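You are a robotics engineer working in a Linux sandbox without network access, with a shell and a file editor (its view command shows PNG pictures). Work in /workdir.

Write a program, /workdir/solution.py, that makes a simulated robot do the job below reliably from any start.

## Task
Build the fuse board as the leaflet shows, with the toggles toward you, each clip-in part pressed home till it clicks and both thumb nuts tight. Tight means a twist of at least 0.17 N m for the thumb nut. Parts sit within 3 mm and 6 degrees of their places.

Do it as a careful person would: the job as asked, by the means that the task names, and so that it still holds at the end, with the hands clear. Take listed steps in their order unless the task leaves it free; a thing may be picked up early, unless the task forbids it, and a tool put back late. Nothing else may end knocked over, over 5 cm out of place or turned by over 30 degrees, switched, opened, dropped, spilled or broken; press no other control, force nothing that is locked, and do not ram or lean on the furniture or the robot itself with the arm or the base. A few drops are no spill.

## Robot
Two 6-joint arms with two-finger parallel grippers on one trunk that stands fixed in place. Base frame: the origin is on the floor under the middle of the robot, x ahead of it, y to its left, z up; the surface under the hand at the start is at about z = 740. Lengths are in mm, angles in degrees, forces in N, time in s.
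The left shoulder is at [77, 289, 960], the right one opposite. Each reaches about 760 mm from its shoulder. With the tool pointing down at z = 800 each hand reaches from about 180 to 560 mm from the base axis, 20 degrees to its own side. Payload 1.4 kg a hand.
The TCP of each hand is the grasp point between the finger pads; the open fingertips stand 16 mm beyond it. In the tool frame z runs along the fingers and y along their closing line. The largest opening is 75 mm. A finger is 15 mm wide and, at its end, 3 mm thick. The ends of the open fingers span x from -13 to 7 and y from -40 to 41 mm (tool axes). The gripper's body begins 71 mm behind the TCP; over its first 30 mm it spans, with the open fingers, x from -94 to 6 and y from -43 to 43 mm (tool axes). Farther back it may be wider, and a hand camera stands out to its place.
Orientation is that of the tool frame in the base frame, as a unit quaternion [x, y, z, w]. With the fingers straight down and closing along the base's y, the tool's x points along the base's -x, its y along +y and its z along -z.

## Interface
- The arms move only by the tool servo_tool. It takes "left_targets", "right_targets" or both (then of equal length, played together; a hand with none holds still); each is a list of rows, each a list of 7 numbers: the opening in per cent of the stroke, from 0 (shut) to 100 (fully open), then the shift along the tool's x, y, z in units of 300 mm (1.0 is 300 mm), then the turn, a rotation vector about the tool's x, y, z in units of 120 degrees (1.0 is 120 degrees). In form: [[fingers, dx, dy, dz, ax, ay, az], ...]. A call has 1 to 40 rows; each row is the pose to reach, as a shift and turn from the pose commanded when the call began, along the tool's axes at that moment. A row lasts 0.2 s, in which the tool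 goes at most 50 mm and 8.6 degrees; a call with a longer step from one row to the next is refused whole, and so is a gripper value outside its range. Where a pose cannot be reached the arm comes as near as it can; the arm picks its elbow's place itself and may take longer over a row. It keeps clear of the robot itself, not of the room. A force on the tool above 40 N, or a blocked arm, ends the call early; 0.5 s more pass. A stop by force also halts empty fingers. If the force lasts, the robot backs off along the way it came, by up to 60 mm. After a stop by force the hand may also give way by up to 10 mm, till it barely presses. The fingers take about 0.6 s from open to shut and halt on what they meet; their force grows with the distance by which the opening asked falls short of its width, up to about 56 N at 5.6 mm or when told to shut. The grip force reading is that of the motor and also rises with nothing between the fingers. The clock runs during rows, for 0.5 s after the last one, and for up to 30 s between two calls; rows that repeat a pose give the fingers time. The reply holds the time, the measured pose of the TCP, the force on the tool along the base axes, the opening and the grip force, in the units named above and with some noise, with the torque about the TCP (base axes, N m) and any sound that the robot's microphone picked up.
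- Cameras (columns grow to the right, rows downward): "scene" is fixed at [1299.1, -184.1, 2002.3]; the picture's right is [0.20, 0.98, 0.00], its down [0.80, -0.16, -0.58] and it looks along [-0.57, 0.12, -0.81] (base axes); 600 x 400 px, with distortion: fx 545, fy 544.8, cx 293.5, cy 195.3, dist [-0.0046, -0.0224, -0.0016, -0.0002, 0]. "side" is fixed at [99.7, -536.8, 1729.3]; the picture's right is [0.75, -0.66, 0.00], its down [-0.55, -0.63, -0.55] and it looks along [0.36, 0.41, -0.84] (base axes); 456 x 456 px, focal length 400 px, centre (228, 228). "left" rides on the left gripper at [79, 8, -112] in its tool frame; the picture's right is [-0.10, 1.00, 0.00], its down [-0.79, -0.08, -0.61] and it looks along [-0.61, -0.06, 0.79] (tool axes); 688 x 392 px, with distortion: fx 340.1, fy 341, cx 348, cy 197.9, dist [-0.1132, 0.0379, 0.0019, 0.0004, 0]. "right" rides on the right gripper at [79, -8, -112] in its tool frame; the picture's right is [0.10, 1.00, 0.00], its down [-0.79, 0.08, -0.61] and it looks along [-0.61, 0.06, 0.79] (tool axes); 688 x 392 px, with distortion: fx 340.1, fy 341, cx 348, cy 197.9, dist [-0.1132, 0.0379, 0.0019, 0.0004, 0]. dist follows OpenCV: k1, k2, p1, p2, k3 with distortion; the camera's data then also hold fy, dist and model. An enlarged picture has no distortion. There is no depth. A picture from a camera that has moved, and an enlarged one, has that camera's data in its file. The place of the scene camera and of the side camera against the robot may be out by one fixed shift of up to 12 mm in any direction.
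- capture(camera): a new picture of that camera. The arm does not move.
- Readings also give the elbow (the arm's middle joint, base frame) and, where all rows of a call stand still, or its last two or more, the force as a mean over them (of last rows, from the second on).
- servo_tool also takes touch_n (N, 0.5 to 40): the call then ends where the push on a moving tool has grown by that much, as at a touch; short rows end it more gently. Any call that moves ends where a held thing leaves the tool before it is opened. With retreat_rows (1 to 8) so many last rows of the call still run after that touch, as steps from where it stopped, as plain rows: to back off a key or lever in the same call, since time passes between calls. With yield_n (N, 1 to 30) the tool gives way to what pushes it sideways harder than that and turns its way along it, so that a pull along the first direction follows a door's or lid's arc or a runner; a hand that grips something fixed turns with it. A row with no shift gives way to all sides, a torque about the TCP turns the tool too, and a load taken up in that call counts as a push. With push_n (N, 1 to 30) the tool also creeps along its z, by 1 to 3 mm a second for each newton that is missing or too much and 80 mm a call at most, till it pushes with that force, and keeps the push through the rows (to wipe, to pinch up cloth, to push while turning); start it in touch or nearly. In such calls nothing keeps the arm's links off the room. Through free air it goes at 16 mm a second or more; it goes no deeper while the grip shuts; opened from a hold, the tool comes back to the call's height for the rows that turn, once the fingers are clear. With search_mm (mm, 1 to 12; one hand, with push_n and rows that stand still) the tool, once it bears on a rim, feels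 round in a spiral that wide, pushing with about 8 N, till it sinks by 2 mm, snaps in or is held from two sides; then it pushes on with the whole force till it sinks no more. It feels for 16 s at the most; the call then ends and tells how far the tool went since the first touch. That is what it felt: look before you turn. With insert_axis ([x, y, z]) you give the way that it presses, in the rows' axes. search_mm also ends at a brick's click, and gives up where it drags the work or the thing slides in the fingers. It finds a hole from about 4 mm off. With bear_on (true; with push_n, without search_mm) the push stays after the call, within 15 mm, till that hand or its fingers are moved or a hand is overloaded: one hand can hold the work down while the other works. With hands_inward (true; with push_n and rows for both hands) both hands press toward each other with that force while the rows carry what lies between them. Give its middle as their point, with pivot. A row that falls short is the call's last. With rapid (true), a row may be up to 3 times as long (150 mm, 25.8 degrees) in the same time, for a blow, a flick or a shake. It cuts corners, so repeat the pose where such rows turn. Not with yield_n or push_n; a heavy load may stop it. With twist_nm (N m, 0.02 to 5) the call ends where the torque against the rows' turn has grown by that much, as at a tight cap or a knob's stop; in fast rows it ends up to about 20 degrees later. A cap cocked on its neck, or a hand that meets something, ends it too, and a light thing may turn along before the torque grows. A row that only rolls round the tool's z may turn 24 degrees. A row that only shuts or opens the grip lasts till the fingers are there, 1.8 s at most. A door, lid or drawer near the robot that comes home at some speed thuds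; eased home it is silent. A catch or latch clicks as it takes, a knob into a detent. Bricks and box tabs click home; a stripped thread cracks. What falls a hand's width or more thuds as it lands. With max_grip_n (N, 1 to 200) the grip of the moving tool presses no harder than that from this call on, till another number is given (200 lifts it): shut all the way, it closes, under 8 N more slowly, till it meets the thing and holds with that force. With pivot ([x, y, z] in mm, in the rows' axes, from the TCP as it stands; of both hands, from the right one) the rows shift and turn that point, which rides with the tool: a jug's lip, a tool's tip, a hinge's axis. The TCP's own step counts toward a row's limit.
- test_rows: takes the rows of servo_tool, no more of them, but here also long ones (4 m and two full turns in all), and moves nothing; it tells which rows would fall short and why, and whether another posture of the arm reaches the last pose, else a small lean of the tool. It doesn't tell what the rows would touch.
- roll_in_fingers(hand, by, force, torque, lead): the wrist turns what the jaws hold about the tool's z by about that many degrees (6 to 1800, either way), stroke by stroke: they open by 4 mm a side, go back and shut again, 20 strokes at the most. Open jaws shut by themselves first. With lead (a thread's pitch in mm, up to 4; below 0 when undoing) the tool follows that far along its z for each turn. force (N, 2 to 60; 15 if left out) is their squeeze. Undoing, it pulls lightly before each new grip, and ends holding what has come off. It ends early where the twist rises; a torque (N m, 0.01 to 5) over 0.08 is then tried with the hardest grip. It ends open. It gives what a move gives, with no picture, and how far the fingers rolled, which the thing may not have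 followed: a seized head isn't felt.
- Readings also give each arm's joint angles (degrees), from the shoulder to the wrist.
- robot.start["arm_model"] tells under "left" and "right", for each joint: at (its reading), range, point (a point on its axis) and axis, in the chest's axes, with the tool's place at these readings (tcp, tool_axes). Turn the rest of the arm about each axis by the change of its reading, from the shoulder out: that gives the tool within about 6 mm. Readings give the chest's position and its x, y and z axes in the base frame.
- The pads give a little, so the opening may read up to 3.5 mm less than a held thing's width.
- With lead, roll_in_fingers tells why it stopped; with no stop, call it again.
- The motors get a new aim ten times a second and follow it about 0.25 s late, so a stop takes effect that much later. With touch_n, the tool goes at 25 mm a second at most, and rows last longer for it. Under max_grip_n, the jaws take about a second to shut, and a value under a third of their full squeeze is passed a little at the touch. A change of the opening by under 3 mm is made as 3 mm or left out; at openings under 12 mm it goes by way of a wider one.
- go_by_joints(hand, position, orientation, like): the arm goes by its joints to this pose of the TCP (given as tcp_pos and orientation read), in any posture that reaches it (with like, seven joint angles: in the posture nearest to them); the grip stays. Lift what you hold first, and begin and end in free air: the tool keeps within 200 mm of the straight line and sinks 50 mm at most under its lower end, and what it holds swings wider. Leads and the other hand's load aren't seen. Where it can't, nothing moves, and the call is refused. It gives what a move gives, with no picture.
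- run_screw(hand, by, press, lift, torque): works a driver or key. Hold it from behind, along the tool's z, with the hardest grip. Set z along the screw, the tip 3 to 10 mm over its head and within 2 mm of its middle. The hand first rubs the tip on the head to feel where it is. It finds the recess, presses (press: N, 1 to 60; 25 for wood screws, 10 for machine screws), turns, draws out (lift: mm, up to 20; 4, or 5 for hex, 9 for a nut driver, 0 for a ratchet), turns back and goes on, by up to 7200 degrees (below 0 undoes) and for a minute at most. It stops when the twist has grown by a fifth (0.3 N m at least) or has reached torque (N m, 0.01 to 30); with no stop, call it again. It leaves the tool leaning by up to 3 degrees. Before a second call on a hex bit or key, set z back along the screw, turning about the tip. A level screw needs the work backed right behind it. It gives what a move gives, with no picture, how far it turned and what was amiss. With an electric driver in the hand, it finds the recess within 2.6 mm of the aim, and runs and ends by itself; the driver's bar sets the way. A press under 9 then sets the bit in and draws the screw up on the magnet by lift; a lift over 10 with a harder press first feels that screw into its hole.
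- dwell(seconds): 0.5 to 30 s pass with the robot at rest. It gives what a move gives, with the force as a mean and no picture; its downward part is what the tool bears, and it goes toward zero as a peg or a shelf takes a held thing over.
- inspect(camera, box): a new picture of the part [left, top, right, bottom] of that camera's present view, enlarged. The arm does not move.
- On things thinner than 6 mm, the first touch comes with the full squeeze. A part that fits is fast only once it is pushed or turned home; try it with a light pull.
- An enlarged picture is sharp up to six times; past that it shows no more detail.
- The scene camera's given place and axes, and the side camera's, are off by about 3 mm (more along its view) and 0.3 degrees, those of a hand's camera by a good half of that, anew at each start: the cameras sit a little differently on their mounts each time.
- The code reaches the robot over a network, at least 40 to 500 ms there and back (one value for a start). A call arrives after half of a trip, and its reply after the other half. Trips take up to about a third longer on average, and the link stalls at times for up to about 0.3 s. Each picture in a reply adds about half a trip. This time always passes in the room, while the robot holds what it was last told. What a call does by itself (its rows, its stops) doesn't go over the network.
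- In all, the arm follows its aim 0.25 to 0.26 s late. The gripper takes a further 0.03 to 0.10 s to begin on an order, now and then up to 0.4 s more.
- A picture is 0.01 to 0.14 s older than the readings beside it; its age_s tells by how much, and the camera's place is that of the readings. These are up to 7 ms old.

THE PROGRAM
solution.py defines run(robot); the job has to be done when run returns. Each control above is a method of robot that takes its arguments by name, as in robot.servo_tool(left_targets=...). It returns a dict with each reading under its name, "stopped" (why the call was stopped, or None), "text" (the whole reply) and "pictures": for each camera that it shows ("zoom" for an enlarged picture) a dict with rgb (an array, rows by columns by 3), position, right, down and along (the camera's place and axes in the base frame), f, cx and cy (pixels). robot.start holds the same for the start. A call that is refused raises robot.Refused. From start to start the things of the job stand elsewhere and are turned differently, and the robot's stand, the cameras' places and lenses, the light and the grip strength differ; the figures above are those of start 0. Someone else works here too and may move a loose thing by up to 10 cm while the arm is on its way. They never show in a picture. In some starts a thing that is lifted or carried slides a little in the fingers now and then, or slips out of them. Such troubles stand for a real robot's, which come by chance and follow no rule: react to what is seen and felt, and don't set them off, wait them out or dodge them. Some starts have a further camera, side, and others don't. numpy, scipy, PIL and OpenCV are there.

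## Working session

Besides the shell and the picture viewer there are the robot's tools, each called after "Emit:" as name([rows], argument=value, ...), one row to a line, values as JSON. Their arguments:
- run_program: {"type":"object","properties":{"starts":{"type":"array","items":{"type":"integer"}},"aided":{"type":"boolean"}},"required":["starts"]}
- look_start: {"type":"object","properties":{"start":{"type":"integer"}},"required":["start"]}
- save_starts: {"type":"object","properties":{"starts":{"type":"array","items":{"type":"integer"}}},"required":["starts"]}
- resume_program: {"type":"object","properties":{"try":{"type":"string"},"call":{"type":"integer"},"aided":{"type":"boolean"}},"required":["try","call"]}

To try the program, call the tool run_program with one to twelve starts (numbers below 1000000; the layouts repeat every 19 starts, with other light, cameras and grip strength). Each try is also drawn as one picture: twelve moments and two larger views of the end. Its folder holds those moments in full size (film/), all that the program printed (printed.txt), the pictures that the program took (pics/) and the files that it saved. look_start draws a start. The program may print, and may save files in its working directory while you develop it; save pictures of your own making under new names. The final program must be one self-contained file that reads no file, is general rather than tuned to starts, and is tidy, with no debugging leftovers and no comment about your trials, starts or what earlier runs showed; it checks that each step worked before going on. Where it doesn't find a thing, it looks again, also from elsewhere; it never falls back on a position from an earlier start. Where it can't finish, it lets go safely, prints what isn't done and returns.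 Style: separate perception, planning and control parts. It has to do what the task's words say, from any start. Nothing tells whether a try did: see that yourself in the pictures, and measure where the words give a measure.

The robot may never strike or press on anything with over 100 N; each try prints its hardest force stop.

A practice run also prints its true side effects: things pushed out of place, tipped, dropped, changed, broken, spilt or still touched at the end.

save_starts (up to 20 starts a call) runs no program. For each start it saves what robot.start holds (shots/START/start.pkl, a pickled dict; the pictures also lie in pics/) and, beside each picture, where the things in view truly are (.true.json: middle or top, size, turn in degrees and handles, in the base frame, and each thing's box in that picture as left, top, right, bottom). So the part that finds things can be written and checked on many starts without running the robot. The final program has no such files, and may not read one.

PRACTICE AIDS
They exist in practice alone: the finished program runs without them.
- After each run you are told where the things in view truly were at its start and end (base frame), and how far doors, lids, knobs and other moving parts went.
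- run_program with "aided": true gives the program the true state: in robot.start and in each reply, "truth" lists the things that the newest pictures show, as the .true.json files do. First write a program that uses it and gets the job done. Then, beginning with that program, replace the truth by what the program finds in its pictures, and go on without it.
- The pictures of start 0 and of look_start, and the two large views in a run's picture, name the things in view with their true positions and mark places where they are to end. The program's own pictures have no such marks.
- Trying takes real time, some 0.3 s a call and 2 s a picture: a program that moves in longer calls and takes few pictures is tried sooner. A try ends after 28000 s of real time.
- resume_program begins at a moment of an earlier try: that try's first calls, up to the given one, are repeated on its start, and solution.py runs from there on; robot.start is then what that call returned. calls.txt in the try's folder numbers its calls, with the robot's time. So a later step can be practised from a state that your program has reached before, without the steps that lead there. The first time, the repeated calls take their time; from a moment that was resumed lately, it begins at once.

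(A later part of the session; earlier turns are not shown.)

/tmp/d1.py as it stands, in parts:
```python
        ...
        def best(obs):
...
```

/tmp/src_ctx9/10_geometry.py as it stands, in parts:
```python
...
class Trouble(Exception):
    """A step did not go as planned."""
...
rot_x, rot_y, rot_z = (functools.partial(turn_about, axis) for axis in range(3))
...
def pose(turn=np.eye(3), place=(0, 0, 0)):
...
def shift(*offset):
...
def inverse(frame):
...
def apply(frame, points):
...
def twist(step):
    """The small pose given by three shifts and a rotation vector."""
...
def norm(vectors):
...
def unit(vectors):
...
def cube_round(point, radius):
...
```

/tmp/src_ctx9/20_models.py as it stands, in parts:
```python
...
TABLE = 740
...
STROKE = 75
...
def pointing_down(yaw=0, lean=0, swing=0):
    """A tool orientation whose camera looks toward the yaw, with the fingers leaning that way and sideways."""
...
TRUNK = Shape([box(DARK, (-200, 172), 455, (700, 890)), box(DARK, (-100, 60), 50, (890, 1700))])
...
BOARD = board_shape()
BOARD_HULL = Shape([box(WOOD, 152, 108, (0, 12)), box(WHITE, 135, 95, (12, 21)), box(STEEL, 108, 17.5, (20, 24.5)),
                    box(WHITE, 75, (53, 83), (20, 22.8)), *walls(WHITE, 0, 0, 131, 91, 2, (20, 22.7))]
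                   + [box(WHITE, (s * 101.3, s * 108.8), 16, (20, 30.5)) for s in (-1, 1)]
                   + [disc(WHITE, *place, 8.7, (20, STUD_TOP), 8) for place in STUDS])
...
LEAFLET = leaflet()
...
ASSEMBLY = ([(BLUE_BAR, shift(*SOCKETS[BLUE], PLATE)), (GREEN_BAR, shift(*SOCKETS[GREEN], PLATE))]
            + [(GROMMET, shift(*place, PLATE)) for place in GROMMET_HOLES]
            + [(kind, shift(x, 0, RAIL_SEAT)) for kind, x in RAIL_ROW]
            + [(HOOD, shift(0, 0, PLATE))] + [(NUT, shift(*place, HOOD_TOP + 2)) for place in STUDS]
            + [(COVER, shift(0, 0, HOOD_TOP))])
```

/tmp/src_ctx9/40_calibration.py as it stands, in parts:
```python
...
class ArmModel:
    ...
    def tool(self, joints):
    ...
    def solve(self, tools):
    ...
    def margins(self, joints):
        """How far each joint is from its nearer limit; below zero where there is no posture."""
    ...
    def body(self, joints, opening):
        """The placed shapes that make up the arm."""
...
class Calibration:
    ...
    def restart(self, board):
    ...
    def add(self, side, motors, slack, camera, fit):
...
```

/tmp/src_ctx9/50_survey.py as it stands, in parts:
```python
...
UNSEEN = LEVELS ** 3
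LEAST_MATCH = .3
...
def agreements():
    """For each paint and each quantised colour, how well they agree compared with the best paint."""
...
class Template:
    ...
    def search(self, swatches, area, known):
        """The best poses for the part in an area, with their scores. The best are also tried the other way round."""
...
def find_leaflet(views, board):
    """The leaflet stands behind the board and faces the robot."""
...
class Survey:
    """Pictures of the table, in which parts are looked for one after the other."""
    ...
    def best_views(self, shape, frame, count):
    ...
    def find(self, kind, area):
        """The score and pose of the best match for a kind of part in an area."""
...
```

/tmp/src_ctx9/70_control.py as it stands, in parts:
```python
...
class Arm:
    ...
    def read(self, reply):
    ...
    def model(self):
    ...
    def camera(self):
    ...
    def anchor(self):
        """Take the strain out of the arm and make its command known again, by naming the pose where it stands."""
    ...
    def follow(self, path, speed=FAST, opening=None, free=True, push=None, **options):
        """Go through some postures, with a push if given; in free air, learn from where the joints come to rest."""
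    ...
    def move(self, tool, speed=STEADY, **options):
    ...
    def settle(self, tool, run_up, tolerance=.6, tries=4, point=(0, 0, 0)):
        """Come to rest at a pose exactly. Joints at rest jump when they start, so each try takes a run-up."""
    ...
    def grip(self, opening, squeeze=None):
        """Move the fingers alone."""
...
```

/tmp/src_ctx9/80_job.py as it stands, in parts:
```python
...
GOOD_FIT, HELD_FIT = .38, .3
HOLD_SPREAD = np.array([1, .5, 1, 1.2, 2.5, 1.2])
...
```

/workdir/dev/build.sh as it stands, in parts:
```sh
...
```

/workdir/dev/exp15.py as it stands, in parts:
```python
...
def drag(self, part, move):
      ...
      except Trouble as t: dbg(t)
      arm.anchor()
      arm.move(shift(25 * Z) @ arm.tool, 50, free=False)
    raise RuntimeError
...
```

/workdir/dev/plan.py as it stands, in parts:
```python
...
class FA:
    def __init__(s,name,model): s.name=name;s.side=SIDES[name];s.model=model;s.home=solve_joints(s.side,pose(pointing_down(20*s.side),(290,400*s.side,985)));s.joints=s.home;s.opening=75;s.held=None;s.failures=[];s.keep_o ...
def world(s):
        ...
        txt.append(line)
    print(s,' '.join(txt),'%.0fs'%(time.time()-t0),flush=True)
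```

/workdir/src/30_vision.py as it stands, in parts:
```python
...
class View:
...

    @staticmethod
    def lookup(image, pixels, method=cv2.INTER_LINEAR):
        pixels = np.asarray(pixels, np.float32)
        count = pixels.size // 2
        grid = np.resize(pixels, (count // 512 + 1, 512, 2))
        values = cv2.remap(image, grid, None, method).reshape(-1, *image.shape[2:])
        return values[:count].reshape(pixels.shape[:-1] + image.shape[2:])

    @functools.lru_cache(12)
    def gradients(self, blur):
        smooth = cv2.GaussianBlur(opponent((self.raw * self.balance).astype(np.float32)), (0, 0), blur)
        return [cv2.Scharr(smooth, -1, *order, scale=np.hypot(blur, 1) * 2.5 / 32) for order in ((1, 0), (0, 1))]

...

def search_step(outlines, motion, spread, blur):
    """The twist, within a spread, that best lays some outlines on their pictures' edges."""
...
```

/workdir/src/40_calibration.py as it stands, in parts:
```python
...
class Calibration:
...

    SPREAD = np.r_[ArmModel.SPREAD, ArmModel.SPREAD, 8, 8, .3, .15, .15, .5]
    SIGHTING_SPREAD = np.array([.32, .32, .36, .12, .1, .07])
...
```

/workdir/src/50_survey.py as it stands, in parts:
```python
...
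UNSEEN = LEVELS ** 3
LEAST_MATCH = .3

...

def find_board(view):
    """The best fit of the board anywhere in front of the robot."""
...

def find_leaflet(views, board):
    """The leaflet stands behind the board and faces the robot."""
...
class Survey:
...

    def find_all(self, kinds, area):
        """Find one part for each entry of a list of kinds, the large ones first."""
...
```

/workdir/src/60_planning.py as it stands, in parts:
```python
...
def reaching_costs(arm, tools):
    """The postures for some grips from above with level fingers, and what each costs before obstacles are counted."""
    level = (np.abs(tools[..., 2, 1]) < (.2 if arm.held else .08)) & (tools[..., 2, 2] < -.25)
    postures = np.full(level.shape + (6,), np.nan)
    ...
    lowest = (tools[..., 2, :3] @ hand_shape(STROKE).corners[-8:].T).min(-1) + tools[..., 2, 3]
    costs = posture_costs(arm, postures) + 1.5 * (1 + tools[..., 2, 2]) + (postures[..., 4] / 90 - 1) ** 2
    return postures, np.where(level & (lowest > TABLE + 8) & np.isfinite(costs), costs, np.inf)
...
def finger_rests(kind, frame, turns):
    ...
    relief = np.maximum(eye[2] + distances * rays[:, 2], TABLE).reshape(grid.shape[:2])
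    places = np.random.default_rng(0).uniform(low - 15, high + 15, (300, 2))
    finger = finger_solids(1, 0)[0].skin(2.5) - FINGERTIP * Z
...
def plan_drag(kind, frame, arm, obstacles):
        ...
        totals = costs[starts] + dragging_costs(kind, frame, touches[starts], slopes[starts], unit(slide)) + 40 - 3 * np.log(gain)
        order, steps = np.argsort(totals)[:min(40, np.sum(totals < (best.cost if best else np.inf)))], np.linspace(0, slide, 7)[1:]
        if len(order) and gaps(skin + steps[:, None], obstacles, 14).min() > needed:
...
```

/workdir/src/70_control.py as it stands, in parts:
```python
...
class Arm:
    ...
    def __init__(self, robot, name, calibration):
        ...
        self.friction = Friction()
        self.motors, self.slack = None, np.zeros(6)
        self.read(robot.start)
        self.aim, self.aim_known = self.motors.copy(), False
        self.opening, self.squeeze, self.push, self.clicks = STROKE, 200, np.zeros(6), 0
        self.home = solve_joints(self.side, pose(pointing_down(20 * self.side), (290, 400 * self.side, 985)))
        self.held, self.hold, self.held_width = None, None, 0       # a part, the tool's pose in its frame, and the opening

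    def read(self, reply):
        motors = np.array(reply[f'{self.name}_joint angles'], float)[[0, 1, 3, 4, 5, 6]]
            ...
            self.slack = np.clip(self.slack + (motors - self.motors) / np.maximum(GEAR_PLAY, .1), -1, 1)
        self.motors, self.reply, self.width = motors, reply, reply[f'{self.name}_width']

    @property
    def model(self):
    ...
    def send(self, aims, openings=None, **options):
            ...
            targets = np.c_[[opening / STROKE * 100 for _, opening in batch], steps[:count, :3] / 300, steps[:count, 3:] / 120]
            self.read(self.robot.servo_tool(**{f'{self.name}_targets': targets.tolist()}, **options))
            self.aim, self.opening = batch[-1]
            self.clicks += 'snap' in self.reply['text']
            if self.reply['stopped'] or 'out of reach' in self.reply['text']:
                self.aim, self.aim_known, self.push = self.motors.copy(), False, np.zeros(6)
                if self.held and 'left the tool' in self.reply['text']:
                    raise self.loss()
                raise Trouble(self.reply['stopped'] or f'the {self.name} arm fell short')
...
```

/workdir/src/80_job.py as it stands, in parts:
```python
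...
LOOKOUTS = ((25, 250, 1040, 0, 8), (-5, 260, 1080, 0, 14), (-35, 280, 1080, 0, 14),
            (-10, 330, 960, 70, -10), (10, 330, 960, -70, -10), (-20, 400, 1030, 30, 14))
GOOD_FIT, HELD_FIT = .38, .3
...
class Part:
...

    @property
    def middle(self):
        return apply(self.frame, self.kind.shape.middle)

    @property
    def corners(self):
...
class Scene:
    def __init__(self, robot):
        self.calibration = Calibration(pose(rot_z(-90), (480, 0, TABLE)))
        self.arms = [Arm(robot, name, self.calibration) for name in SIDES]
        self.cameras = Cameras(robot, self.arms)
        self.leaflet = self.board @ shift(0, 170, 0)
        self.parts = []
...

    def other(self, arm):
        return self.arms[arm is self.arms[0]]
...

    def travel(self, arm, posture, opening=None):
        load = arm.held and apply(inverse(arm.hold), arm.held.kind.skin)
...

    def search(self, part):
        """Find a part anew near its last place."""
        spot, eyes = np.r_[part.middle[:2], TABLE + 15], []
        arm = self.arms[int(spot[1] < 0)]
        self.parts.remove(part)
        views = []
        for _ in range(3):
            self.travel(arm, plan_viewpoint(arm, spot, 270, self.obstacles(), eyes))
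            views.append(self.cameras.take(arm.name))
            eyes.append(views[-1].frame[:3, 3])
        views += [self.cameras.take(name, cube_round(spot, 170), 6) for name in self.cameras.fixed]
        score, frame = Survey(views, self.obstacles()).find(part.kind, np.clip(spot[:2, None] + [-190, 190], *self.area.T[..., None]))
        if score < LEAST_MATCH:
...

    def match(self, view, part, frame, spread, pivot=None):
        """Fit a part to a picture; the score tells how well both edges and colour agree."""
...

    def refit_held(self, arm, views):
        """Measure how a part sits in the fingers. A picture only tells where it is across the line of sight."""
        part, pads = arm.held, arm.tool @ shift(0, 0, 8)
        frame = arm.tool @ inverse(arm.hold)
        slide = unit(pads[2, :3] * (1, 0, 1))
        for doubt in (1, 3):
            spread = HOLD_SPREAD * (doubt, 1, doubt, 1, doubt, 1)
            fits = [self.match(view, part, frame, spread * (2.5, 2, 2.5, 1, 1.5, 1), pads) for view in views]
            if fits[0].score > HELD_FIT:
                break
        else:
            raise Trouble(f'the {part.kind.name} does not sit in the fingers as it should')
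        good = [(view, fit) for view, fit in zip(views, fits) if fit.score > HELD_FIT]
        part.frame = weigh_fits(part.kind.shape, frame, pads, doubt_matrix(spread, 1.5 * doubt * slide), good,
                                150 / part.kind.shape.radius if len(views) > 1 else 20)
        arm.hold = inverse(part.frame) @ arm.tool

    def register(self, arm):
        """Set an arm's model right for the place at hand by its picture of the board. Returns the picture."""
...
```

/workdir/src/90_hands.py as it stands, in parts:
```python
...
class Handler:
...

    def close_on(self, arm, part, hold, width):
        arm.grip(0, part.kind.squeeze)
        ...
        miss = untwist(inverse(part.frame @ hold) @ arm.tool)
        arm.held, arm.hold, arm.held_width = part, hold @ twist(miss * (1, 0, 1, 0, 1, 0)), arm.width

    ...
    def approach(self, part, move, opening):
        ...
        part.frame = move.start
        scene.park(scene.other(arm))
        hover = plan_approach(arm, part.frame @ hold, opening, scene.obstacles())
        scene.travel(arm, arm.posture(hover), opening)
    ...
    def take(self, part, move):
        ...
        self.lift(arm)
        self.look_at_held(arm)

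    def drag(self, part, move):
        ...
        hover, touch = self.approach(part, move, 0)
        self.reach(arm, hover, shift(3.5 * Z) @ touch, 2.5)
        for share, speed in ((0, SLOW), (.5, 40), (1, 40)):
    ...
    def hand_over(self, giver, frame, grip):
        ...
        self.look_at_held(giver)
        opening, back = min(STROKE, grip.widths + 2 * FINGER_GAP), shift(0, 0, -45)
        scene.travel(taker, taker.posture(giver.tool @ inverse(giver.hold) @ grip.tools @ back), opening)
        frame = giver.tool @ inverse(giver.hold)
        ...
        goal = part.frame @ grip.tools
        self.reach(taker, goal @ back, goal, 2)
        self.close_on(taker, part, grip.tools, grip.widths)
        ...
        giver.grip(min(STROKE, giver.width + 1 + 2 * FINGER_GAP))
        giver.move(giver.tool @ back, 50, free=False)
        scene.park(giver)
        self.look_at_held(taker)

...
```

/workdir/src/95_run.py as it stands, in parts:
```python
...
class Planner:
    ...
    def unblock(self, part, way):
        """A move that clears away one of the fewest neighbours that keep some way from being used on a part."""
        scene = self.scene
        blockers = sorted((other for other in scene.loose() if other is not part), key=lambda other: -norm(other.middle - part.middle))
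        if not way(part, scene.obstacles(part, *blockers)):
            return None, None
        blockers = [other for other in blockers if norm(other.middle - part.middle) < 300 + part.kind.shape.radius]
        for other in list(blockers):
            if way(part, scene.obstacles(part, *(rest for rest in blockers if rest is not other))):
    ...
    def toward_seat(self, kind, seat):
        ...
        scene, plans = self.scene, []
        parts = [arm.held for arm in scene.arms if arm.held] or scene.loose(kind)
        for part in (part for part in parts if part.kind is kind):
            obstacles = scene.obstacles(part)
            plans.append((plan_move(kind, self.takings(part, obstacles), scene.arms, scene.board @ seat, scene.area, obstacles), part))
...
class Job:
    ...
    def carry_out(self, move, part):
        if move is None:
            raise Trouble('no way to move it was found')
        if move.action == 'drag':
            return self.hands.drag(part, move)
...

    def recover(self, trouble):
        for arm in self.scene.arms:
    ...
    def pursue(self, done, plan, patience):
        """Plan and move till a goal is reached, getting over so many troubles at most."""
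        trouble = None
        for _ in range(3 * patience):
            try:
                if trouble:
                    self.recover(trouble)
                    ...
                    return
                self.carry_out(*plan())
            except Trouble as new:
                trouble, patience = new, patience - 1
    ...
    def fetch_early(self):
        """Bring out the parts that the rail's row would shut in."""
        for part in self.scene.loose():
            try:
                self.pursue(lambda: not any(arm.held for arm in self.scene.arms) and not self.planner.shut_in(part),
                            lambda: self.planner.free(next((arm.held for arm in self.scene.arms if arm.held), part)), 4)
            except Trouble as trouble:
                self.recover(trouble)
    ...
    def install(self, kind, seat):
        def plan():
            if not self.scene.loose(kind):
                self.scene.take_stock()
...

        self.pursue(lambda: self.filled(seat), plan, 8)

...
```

```bash
cd /workdir; cat > /tmp/e.py <<'E'
exec(open('dev/sub.py').read())
sub('60',"(300, 2))","(700, 2))")
sub('60',"np.sum(totals < (best.cost if best else np.inf))","np.sum(totals < (best.cost if best else 43))")
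sub('60',"""    level = (np.abs(tools[..., 2, 1]) < (.2 if arm.held else .08)) & (tools[..., 2, 2] < -.25)""","""    level = (np.abs(tools[..., 2, 1]) < .42) & (tools[..., 2, 2] < -.25)""")
sub('60',"1.5 * (1 + tools[..., 2, 2]) + (postures","1.5 * (1 + tools[..., 2, 2]) + 30 * tools[..., 2, 1] ** 2 + (postures")
sub('60',"from above with level fingers","from above with fairly level fingers")
# control
sub('70',"""        self.motors, self.slack = None, np.zeros(6)
        self.read(robot.start)
""","""        self.motors, self.slack, self.clicks = None, np.zeros(6), 0
        self.read(robot.start)
""")
sub('70',"self.opening, self.squeeze, self.push, self.clicks = STROKE, 200, np.zeros(6), 0","self.opening, self.squeeze, self.push = STROKE, 200, np.zeros(6)")
sub('70',"""(290, 400 * self.side, 985)))
""","""(280, 420 * self.side, 985)))
        self.keep_out, self.failures = [], []                       # the other arm's room, and tool poses at which moves have failed
""")
sub('70',"""# a part, the tool's pose in its frame, and the opening
""","""# a part, the tool's pose in its frame, and the opening
        self.mishaps = 0                                            # since the part was gripped
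""")
sub('70',"pointing_down(20 * self.side), (280","pointing_down(28 * self.side), (280")
sub('70',"""        self.motors, self.reply, self.width = motors, reply, reply[f'{self.name}_width']
""","""        self.motors, self.reply, self.width = motors, reply, reply[f'{self.name}_width']
        self.clicks += 'snap' in reply.get('text', '')
""")
sub('70',"""            self.read(self.robot.servo_tool(**{f'{self.name}_targets': targets.tolist()}, **options))
            self.aim, self.opening = batch[-1]
            self.clicks += 'snap' in self.reply['text']
""","""            try:
                self.read(self.robot.servo_tool(**{f'{self.name}_targets': targets.tolist()}, **options))
            except self.robot.Refused as refusal:
                self.aim_known = False
                raise Trouble(str(refusal)) from None
            self.aim, self.opening = batch[-1]
""")
# hands
between('90','    @staticmethod\n    def reach','    def close_on','''    @staticmethod
    def reach(arm, hover, goal, tolerance):
        """Go straight from a pose in the clear to a goal. Small steps go astray, so after a miss the whole way is gone again."""
        arm.settle(hover, 12 * unit(hover[:3, 3] - goal[:3, 3]), 1.5, 2)
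        for allowed in tolerance * np.array([1, 1.15, 1.4, 2.5]):
            arm.move(goal, 40)
            if norm(arm.tool[:3, 3] - goal[:3, 3]) < allowed:
                return
            arm.move(shift(min(1, 25 / norm(hover[:3, 3] - goal[:3, 3])) * (hover - goal)[:3, 3]) @ goal, 50, free=False)
        raise Trouble(f'the {arm.name} hand does not get to the part')

''')
sub('90',"arm.held, arm.hold, arm.held_width = part, hold @ twist(miss * (1, 0, 1, 0, 1, 0)), arm.width","arm.held, arm.hold, arm.held_width, arm.mishaps = part, hold @ twist(miss * (1, 0, 1, 0, 1, 0)), arm.width, 0")
sub('90',"""        scene.park(scene.other(arm))
        hover = plan_approach""","""        arm.anchor()
        hover = plan_approach""")
sub('90',"""        self.look_at_held(arm)
        arm.settle(shift(height""","""        if arm.mishaps < 2:
            self.look_at_held(arm)
        arm.settle(shift(height""")
sub('90',"""        opening, back = min(STROKE, grip.widths + 2 * FINGER_GAP), shift(0, 0, -45)
""","""        opening = min(STROKE, grip.widths + 2 * FINGER_GAP)
""")
sub('90',"grip.tools @ back), opening)","grip.tools @ DRAWN_BACK), opening)")
sub('90',"goal @ back, goal, 2)","goal @ DRAWN_BACK, goal, 2)")
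sub('90',"""        giver.move(giver.tool @ back, 50, free=False)
        scene.park(giver)
""","""        giver.anchor()
        giver.move(giver.tool @ DRAWN_BACK, 50, free=False)
        scene.park(giver)
        taker.anchor()
""")
sub('90',"self.reach(arm, hover, shift(3.5 * Z) @ touch, 2.5)","self.reach(arm, hover, shift(5 * Z) @ touch, 2.5)")
# scene
sub('80',"""        self.cameras = Cameras(robot, self.arms)
""","""        for arm, other in zip(self.arms, self.arms[::-1]):
            arm.keep_out = boxed(other.model.body(other.home, STROKE), 30)
        self.cameras = Cameras(robot, self.arms)
""")
sub('80',"pose(rot_z(-90), (480, 0, TABLE))","pose(rot_z(-90), (500, 0, TABLE))")
between('80','    def travel','    def search','''    def route(self, arm, posture, opening=None):
        load = arm.held and apply(inverse(arm.hold), arm.held.kind.skin)
        *links, hand = self.other(arm).body()
        obstacles = self.obstacles(arm.held) + boxed(links, 15) + [hand]
        arm.model.base = arm.model.usual_base
        arm.follow(plan_route(arm, arm.joints, posture, max(arm.width, opening or 0), obstacles, load), opening=opening)

    def park(self, arm):
        if np.abs(arm.joints - arm.home).max() > 8:
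            self.route(arm, arm.home)

    def travel(self, arm, posture, opening=None):
        """Go to a posture, once the other arm is out of the way if its hand is empty."""
        if not self.other(arm).held:
            self.park(self.other(arm))
        self.route(arm, posture, opening)

    def sight_board(self, arm, view, doubt):
        """Fit the board in a hand's picture and let that improve the calibration."""
        first = not self.calibration.sightings
        guesses = [shift(x, y, 0) @ self.board for x in (-40, 0, 40) for y in range(-160, 161, 40)] if first else [self.board]
        spread = doubt * np.array([9, 9, 9, 2.5, 2.5, 2.5])
        fit = max((fit_pose([view], BOARD, guess, spread, pivot=view.frame) for guess in guesses), key=lambda fit: fit.score * min(fit.points, 300))
        fit = fit_pose([view], BOARD, fit.frame, (3, 3, 3, 1, 1, 1), pivot=fit.frame, count=600)
        if fit.score < .4 or fit.points < 150:
            return False
        if first:
            self.calibration.restart(pose(self.board[:3, :3], (*fit.frame[:2, 3], TABLE)))
        self.calibration.add(arm.side, arm.motors, arm.slack, view.frame, fit)
        self.leaflet = self.board @ shift(0, 170, 0)
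        return True

    def calibrate(self):
        """Find the board, and learn from it where the arms and all the cameras truly are."""
        for arm in self.arms:
            arm.anchor()
        for arm in self.arms:
            eyes, seen = [], 0
            while seen < 6 and len(eyes) < 12:
                target = self.board[:3, 3] + 20 * Z
                self.travel(arm, plan_viewpoint(arm, target, max(220, 340 - 30 * seen), self.obstacles(), eyes))
                view = self.cameras.take(arm.name)
                eyes.append(view.frame[:3, 3])
                seen += self.sight_board(arm, view, max(.25, 1 / (1 + seen)))
            if seen < 3:
                raise Trouble(f'the {arm.name} camera does not find the board')
        stops, corners = self.lookouts(), apply(self.board, BOARD.corners)
        for name in list(self.cameras.fixed):
            self.travel(*stops[self.clearest(name, corners, stops)])
            view = self.cameras.take(name, corners)
            fit = fit_pose([view], BOARD, self.board, (8, 8, 8, .3, .3, .3), pivot=view.frame)
            if fit.score > GOOD_FIT:
                self.cameras.corrections[name] = self.board @ inverse(fit.frame)
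            else:
                self.cameras.fixed.remove(name)

    def lookouts(self):
        """Arms, each with a posture in which it looks over the table or rests."""
        stops = []
        for arm in self.arms:
            for bearing, distance, height, yaw, lean in LOOKOUTS:
                place = (60, 300 * arm.side, height) + rot_z(bearing * arm.side) @ X * distance
                posture = arm.model.solve(pose(pointing_down((bearing + yaw) * arm.side, lean), place))
                if arm.model.margins(posture).min() > 1:
                    stops.append((arm, posture))
        return stops

    def clearest(self, name, points, stops):
        """The index of the stop at which the arms hide the fewest of some points from a fixed camera."""
        wide = self.cameras.wide[name]
        bodies = [arm.model.body(posture, STROKE) + self.other(arm).model.body(self.other(arm).home, STROKE) for arm, posture in stops]
        return np.argmin([np.isfinite(wide.trace(body, wide.project(points))[0]).sum() for body in bodies])

    def overview(self):
        """Pictures of the whole table from both hands, and of each tile of it from the fixed cameras."""
        stops, views = self.lookouts(), []
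        tile = np.array(list(itertools.product(np.linspace(-170, 170, 7), np.linspace(-230, 230, 9), (0, 70))))
        tiles = [(name, self.board[:3, 3] + (x, y, 0) + tile) for name in self.cameras.fixed for x in (-115, 175) for y in (-400, 0, 400)]
        moments = [self.clearest(name, points, stops) for name, points in tiles]
        for index, (arm, posture) in enumerate(stops):
            self.travel(arm, posture)
            views.append(self.cameras.take(arm.name))
            views += [self.cameras.take(name, points, 6) for (name, points), moment in zip(tiles, moments) if moment == index]
        return views

    def look_round(self, spot):
        """Three pictures of a spot on the table from different sides."""
        arm, views = self.arms[int(spot[1] < 0)], []
        for _ in range(3):
            eyes = [view.frame[:3, 3] for view in views]
            self.travel(arm, plan_viewpoint(arm, np.r_[spot[:2], TABLE + 15], 270, self.obstacles(), eyes))
            views.append(self.cameras.take(arm.name))
        return views

    def take_stock(self):
        """Look over the whole table for the parts that are not yet fitted, and more closely wherever something is in doubt."""
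        views, seated = self.overview(), [part for part in self.parts if part.seated]
        known = [(BOARD_HULL, self.board), (TRUNK, np.eye(4))] + [(part.kind.hull, part.frame) for part in seated]
        self.cameras.rebalance(views, known)
        self.leaflet = find_leaflet(Survey(views, known).best_views(LEAFLET.shape, self.board @ shift(0, 225, 0), 5), self.board)
        wanted, looked_at = [kind for kind, _ in ASSEMBLY], []
        for part in seated:
            wanted.remove(part.kind)
        for last in (False, False, True):
            survey = Survey(views, known + [(LEAFLET.hull, self.leaflet)])
            found = survey.find_all(wanted, self.area)
            self.parts = seated + [Part(kind, frame) for kind, frame, _ in found]
            spots = [frame[:3, 3] for _, frame, score in found if score < SURE_MATCH] + survey.strange_spots(self.area)[:len(wanted) - len(found)]
            count = len(views)
            for spot in spots * (not last):
                if all(norm((spot - other)[:2]) > 110 for other in looked_at):
                    looked_at.append(spot)
                    views += self.look_round(spot)
            if len(views) == count:
                break

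''')
between('80','    def search','    def match','''    def search(self, part):
        """Find a part anew near its last place."""
        spot = np.r_[part.middle[:2], TABLE + 15]
        self.parts.remove(part)
        views = self.look_round(spot) + [self.cameras.take(name, cube_round(spot, 170), 6) for name in self.cameras.fixed]
        score, frame = Survey(views, self.obstacles()).find(part.kind, np.clip(spot[:2, None] + [-190, 190], *self.area.T[..., None]))
        if score < LEAST_MATCH:
            raise Trouble(f'the {part.kind.name} is not to be found')
        part.frame = frame
        self.parts.append(part)

''')
between('80','    def refit_held','    def register','''    def refit_held(self, arm, views):
        """Measure how a part sits in the fingers. A picture only tells where it is across the line of sight."""
        part, pads = arm.held, arm.tool @ shift(0, 0, 8)
        frame = arm.tool @ inverse(arm.hold)
        slide = unit(pads[2, :3] * (1, 0, 1))
        for doubt, needed in ((1, HELD_FIT), (3, GOOD_FIT)):
            spread = HOLD_SPREAD * (doubt, 1, doubt, 1, .25 if part.kind.round else doubt, 1)
            fits = [self.match(view, part, frame, spread * (2.5, 2, 2.5, 1, 1.5, 1), pads) for view in views]
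            if fits[0].score > needed:
                break
        else:
            raise Trouble(f'the {part.kind.name} does not sit in the fingers as it should')
        good = [(view, fit) for view, fit in zip(views, fits) if fit.score > HELD_FIT]
        part.frame = weigh_fits(part.kind.shape, frame, pads, doubt_matrix(spread, 1.5 * doubt * slide), good,
                                150 / part.kind.shape.radius if len(views) > 1 else 20)
        arm.hold = inverse(part.frame) @ arm.tool

''')
sub('80',"(-20, 400, 1030, 30, 14))","(-20, 400, 1030, 30, 14), (22, 400, 1010, 0, 16))")
sub('40',"8, 8, .3, .15, .15, .5]","20, 20, .3, .15, .15, .7]")
between('50','def find_board','def find_leaflet','')
sub('50',"LEAST_MATCH = .3","LEAST_MATCH, SURE_MATCH = .3, .42")
sub('50','''    def find_all(''','''    def strange_spots(self, area):
        """Places that nothing known covers and that do not look like the table, the strangest first."""
        grid = np.stack(np.meshgrid(*(np.arange(low + 15, high - 10, 4) for low, high in area), TABLE + 5, indexing='ij'), -1)[:, :, 0]
        codes = np.array([swatch.at(grid) for swatch in self.swatches])
        wood = cv2.GaussianBlur((agreements()[WOOD, codes].sum(0) + .4) / ((codes != UNSEEN).sum(0) + .5), (0, 0), 2)
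        lows = (wood == cv2.erode(wood, np.ones((21, 21)))) & (wood < .6)
        return list(grid[lows][np.argsort(wood[lows])])

    def find_all(''')
# job
sub('95',"""        parts = [arm.held for arm in scene.arms if arm.held] or scene.loose(kind)
        for part in (part for part in parts if part.kind is kind):
""","""        parts = [scene.holder.held] if scene.holder else scene.loose(kind)
        for part in (part for part in parts if part.kind is kind and not (scene.holder and scene.holder.mishaps > 1)):
""")
sub('80',"""    def other(self, arm):""","""    @property
    def holder(self):
        return next((arm for arm in self.arms if arm.held), None)

    def other(self, arm):""")
sub('95',"""                self.carry_out(*plan())
""","""                self.attempt(*plan())
""")
sub('95',"""        if move is None:
            raise Trouble('no way to move it was found')
        if move.action == 'drag':""","""        if move.action == 'drag':""")
sub('95',"""    def recover(""",'''    def attempt(self, move, part):
        """Carry out a move; if it fails, remember where, so that the next plan differs."""
        if move is None:
            raise Trouble('no way to move it was found')
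        try:
            self.carry_out(move, part)
        except Trouble:
            move.arm.failures.append((move.goal if move.arm.held else move.start) @ move.grip.tools)
            move.arm.mishaps += 1
            raise

    def recover(''')
sub('95',"""        trouble = None
        for _ in range(3 * patience):""","""        trouble = None
        for arm in self.scene.arms:
            arm.failures = []
        for _ in range(3 * patience):""")
sub('95',"""        for part in self.scene.loose():
            try:
                self.pursue(lambda: not any(arm.held for arm in self.scene.arms) and not self.planner.shut_in(part),
                            lambda: self.planner.free(next((arm.held for arm in self.scene.arms if arm.held), part)), 4)
""","""        scene = self.scene
        for part in scene.loose():
            try:
                self.pursue(lambda: not scene.holder and (part not in scene.parts or not self.planner.shut_in(part)),
                            lambda: self.planner.free(scene.holder.held if scene.holder else part), 4)
""")
sub('95',"if not self.scene.loose(kind):","if not self.scene.loose(kind) and not self.scene.holder:")
sub('95',"plan, 8)","plan, 10)")
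E
python3 /tmp/e.py; dev/build.sh; cat dev/det.py dev/det.sh; sed -i 's/pointing_down(20\*s.side),(290,400/pointing_down(28*s.side),(280,420/' dev/plan.py; sed -n '/^def plan_viewpoint/,+3p' src/60_planning.py >/dev/null; ls dev/data | head -70 | tr '\n' ' '
```

```text
2520 solution.py
exec(open('/workdir/dev/tools.py').read())
CORE=np.array([(x,y,TABLE) for x in np.linspace(240,700,20) for y in np.linspace(-480,480,41)])
def rebalance(V,B):
    known=[(BOARD_HULL,B),(TRUNK,np.eye(4))]
    for name in {v.name for v in V}:
        bal=wood_balance(np.vstack([v.lookup(v.raw,v.project(CORE[Swatch(v,known).at(CORE)!=UNSEEN])).reshape(-1,3) for v in V if v.name==name]))
        for v in V:
            if v.name==name: v.balance=bal
ORDER=[HOOD,RED_SWITCH,BLUE_SWITCH,PURPLE_BREAKER,ORANGE_BREAKER,GREEN_BREAKER,YELLOW_BREAKER,GREEN_BAR,BLUE_BAR,BLACK_BREAKER,GROMMET,NUT,END_STOP,COVER]
if __name__=='__main__':
  for s in map(int,sys.argv[1:]):
    V,B=survey_data(s);t=time.time()
    if os.environ.get('NOSIDE'): V=[v for v in V if v.name!='side']
    rebalance(V,B);S=Survey(V,[(BOARD_HULL,B),(TRUNK,np.eye(4))])
    LF=find_leaflet(S.best_views(LEAFLET.shape,B@shift(0,225,0),5),B);S.accept(LEAFLET,LF);area=B[:2,3:]+[[-300,400],[-600,600]]
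    print(s,(LF[:2,3]-B[:2,3]).round(),round(heading(LF[:3,0])),'%.0fs'%(time.time()-t),end=' ');found=[(LEAFLET,LF)]
    R=S.find_all([k for k,_ in ASSEMBLY],area);found+=[r[:2] for r in R]
    for k in ORDER:
        tr=true_of(s,k);txt=[]
        for kk,T,sc in R:
            if kk is not k: continue
            m=apply(T,k.shape.middle);e=min([norm(m-t['centre']) for t in tr]) if tr else -1
            txt.append('%d'%(sc*100)+('(%d%s)'%(e,'!!!'*int(e>8)) if e>5 else ''))
        txt+=['NONE']*(COUNT[k]-len(txt))
        if os.environ.get('FP'): txt.append('f%d'%(S.find(k,area)[0]*100))
        print(k.name[:2]+k.name.split()[-1][:2],'/'.join(txt),end=' ')
    print('%.0fs'%(time.time()-t),flush=True);pickle.dump([(k.name,T) for k,T in found],open(f'dev/data/found{s}.pkl','wb'))
    v=View(pickle.load(open(f'shots/{s%19}/start.pkl','rb'))['pictures']['scene']);v.frame=V[0].frame;v.balance=V[0].balance;im=bgr(v)
    for k,T in found: wire(im,v,k.hull if k is not LEAFLET else k.shape,T,(0,0,255) if k in(COVER,NUT,LEAFLET) else (0,255,0))
    cv2.imwrite(f'/tmp/lab{s}.png',im)
#!/bin/bash
export OMP_NUM_THREADS=1 OPENBLAS_NUM_THREADS=1; (python3 dev/det.py 0 1 2 3 4 5 6 7 8 9 > /tmp/l1.txt 2>&1 & python3 dev/det.py 10 11 12 13 14 15 16 17 18 > /tmp/l2.txt 2>&1; wait); cat /tmp/l1.txt /tmp/l2.txt | python3 -c "
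import sys,re
for l in sys.stdin:
    t=l.split();r=[(a,b) for a,b in zip(t[4:],t[5:]) if re.fullmatch('[a-z]{4}',a) and ('NONE' in b or '!' in b or min(int(re.match(r'\d+',x)[0]) for x in b.split('/'))<46)]
    if r or len(t)<20: print(t[0],r or l)"
0.pkl 1.pkl 10.pkl 11.pkl 12.pkl 124.pkl 13.pkl 14.pkl 147.pkl 15.pkl 16.pkl 167.pkl 17.pkl 18.pkl 187.pkl 2.pkl 20.pkl 3.pkl 4.pkl 40.pkl 5.pkl 6.pkl 60.pkl 7.pkl 8.pkl 80.pkl 9.pkl found0.pkl found1.pkl found10.pkl found11.pkl found12.pkl found124.pkl found13.pkl found14.pkl found147.pkl found15.pkl found16.pkl found167.pkl found17.pkl found18.pkl found187.pkl found2.pkl found20.pkl found3.pkl found4.pkl found40.pkl found5.pkl found6.pkl found60.pkl found7.pkl found8.pkl found80.pkl found9.pkl 
```

```bash
cd /workdir; cat > /tmp/e.py <<'E'
exec(open('dev/sub.py').read())
sub('dev/det.py',"    print('%.0fs'%(time.time()-t),flush=True)","    import resource;print('strange',[tuple(p[:2].round().astype(int).tolist()) for p in S.strange_spots(area)][:4],'rss',resource.getrusage(0).ru_maxrss//1024,end=' ')\n    print('%.0fs'%(time.time()-t),flush=True)")
E
python3 /tmp/e.py; export OMP_NUM_THREADS=1 OPENBLAS_NUM_THREADS=1; (python3 dev/det.py 20 60 80 124 2 4 > /tmp/l1.txt 2>&1 & python3 dev/det.py 147 167 187 9 10 13 > /tmp/l2.txt 2>&1; wait); cat /tmp/l1.txt /tmp/l2.txt | cut -d' ' -f1,5- | cut -c1-330
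```

```text
20 4s hoho 70 resw 37(59!!!) blsw NONE pubr 77 orbr 71 grbr 73 yebr 55 grba 52 blba 51 blbr 55/31(95!!!) grgr 81/73/67 thnu 75/71 enst 67/64 clco 61 strange [(516, -611), (872, -635), (368, -575), (672, -535)] rss 345 35s
60 1s hoho 76 resw 74 blsw 66 pubr 65 orbr 74 grbr 69 yebr 65 grba 62 blba 53 blbr 62/61 grgr 86/84/75 thnu 70/55 enst 76/65 clco 61 strange [(558, -584), (662, -584), (494, -496), (706, -460)] rss 345 22s
80 -89 4s hoho 73 resw 76 blsw 74 pubr 65 orbr 66 grbr 67 yebr 62 grba 63 blba 60 blbr 58/59 grgr 79/71/69 thnu 82/65 enst 71/70 clco 64 strange [(643, -496), (503, -636), (439, -548), (607, -636)] rss 349 27s
124 4s hoho 73 resw 63 blsw 66 pubr 79 orbr 70 grbr 68 yebr 65 grba 59 blba 65 blbr 63/58 grgr 81/79/73 thnu 70/61 enst 79/68 clco 64 strange [(606, -686), (506, -630), (442, -598), (650, -590)] rss 349 24s
2 3s hoho 78 resw 77 blsw 67 pubr 60 orbr 66 grbr 57 yebr 65 grba 55 blba 64 blbr 64/57 grgr 86/75/73 thnu 58/59 enst 81/71 clco 59 strange [(609, -534), (513, -534), (441, -450), (289, 274)] rss 349 29s
4 -89 4s hoho 54 resw 64 blsw 69 pubr 56 orbr 70 grbr 70 yebr 61 grba 48 blba 59 blbr 59/56 grgr 79/71/66 thnu 72/63 enst 74/64 clco 64 strange [(641, -492), (441, -548), (505, -636), (609, -636)] rss 349 29s
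147 -90 4s hoho 61 resw 79 blsw 74 pubr 76 orbr 76 grbr 72 yebr 67 grba 76 blba 53 blbr 65/63 grgr 71/69/60 thnu 69/65 enst 68/66 clco 60 strange [(502, -636), (782, 108), (682, 136), (642, -500)] rss 344 28s
167 4s hoho 71 resw 69 blsw 68 pubr 66 orbr 76 grbr 73 yebr 60 grba 68 blba 65 blbr 62/56 grgr 67/67/55 thnu 80/69 enst 67/49 clco 60 strange [(655, -496), (507, -632), (611, -636), (763, 108)] rss 344 25s
187 4s hoho 74 resw 79 blsw 73 pubr 74 orbr 74 grbr 69 yebr 65 grba 71 blba 58 blbr 67/61 grgr 84/81/75 thnu 78/66 enst 73/68 clco 56 strange [(642, -538), (606, -686), (506, -686), (442, -598)] rss 344 23s
9 -90 4s hoho 63 resw 50 blsw 77 pubr 71 orbr 78 grbr 65 yebr 65 grba 60 blba 61 blbr 65/61 grgr 77/72/63 thnu 66/64 enst 71/63 clco 64 strange [(491, -447), (555, -531), (655, -535), (835, 261)] rss 361 28s
10 4s hoho 59(5) resw 67 blsw 68(6) pubr 65 orbr 64 grbr 56 yebr 64(5) grba 55 blba 48 blbr 57/48 grgr 71/60/57 thnu 76/70 enst 75/70 clco 57 strange [(500, -688), (604, -688), (440, -604), (872, -688)] rss 361 29s
13 4s hoho 70 resw 52 blsw 65 pubr 64 orbr 65 grbr 56(5) yebr 46 grba 58 blba 58 blbr 47/53 grgr 85/80/72 thnu 75/72 enst 74/67 clco 67 strange [(505, -577), (645, -461), (781, 95), (441, -497)] rss 361 48s
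```

```bash
cd /workdir; sed -i 's/survey.strange_spots(self.area)\[:len(wanted) - len(found)\]/survey.strange_spots(self.area)[:2 * (len(wanted) - len(found))]/' src/80_job.py; dev/build.sh; sed -i "s/    print(s,' '.join(txt),'%.0fs'%(time.time()-t0),flush=True)/    print(s,' '.join(txt),'%.0fs'%(time.time()-t0),__import__('resource').getrusage(0).ru_maxrss\/\/1024,flush=True)/" dev/plan.py; export OMP_NUM_THREADS=1 OPENBLAS_NUM_THREADS=1 QUICK=1; (python3 dev/plan.py 9 60 > /tmp/l1.txt 2>&1 & python3 dev/plan.py 147 167 > /tmp/l2.txt 2>&1; wait); cat /tmp/l1.txt /tmp/l2.txt | cut -c1-600
```

```text
2520 solution.py
Traceback (most recent call last):
  File "/workdir/dev/plan.py", line 38, in <module>
    m,p=P.toward_seat(kind,seat)
        ~~~~~~~~~~~~~^^^^^^^^^^^
  File "/workdir/src/95_run.py", line 49, in toward_seat
    for part in (part for part in parts if part.kind is kind and not (scene.holder and scene.holder.mishaps > 1)):
                ^^^^^^^^^^^^^^^^^^^^^^^^^^^^^^^^^^^^^^^^^^^^^^^^^^^^^^^^^^^^^^^^^^^^^^^^^^^^^^^^^^^^^^^^^^^^^^^^^
  File "/workdir/src/95_run.py", line 49, in <genexpr>
    for part in (part for part in parts if part.kind is kind and not (scene.holder and scene.holder.mishaps > 1)):
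                                                                                       ^^^^^^^^^^^^^^^^^^^^
AttributeError: 'FA' object has no attribute 'mishaps'
Traceback (most recent call last):
  File "/workdir/dev/plan.py", line 38, in <module>
    m,p=P.toward_seat(kind,seat)
        ~~~~~~~~~~~~~^^^^^^^^^^^
  File "/workdir/src/95_run.py", line 49, in toward_seat
    for part in (part for part in parts if part.kind is kind and not (scene.holder and scene.holder.mishaps > 1)):
                ^^^^^^^^^^^^^^^^^^^^^^^^^^^^^^^^^^^^^^^^^^^^^^^^^^^^^^^^^^^^^^^^^^^^^^^^^^^^^^^^^^^^^^^^^^^^^^^^^
  File "/workdir/src/95_run.py", line 49, in <genexpr>
    for part in (part for part in parts if part.kind is kind and not (scene.holder and scene.holder.mishaps > 1)):
                                                                                       ^^^^^^^^^^^^^^^^^^^^
AttributeError: 'FA' object has no attribute 'mishaps'
```

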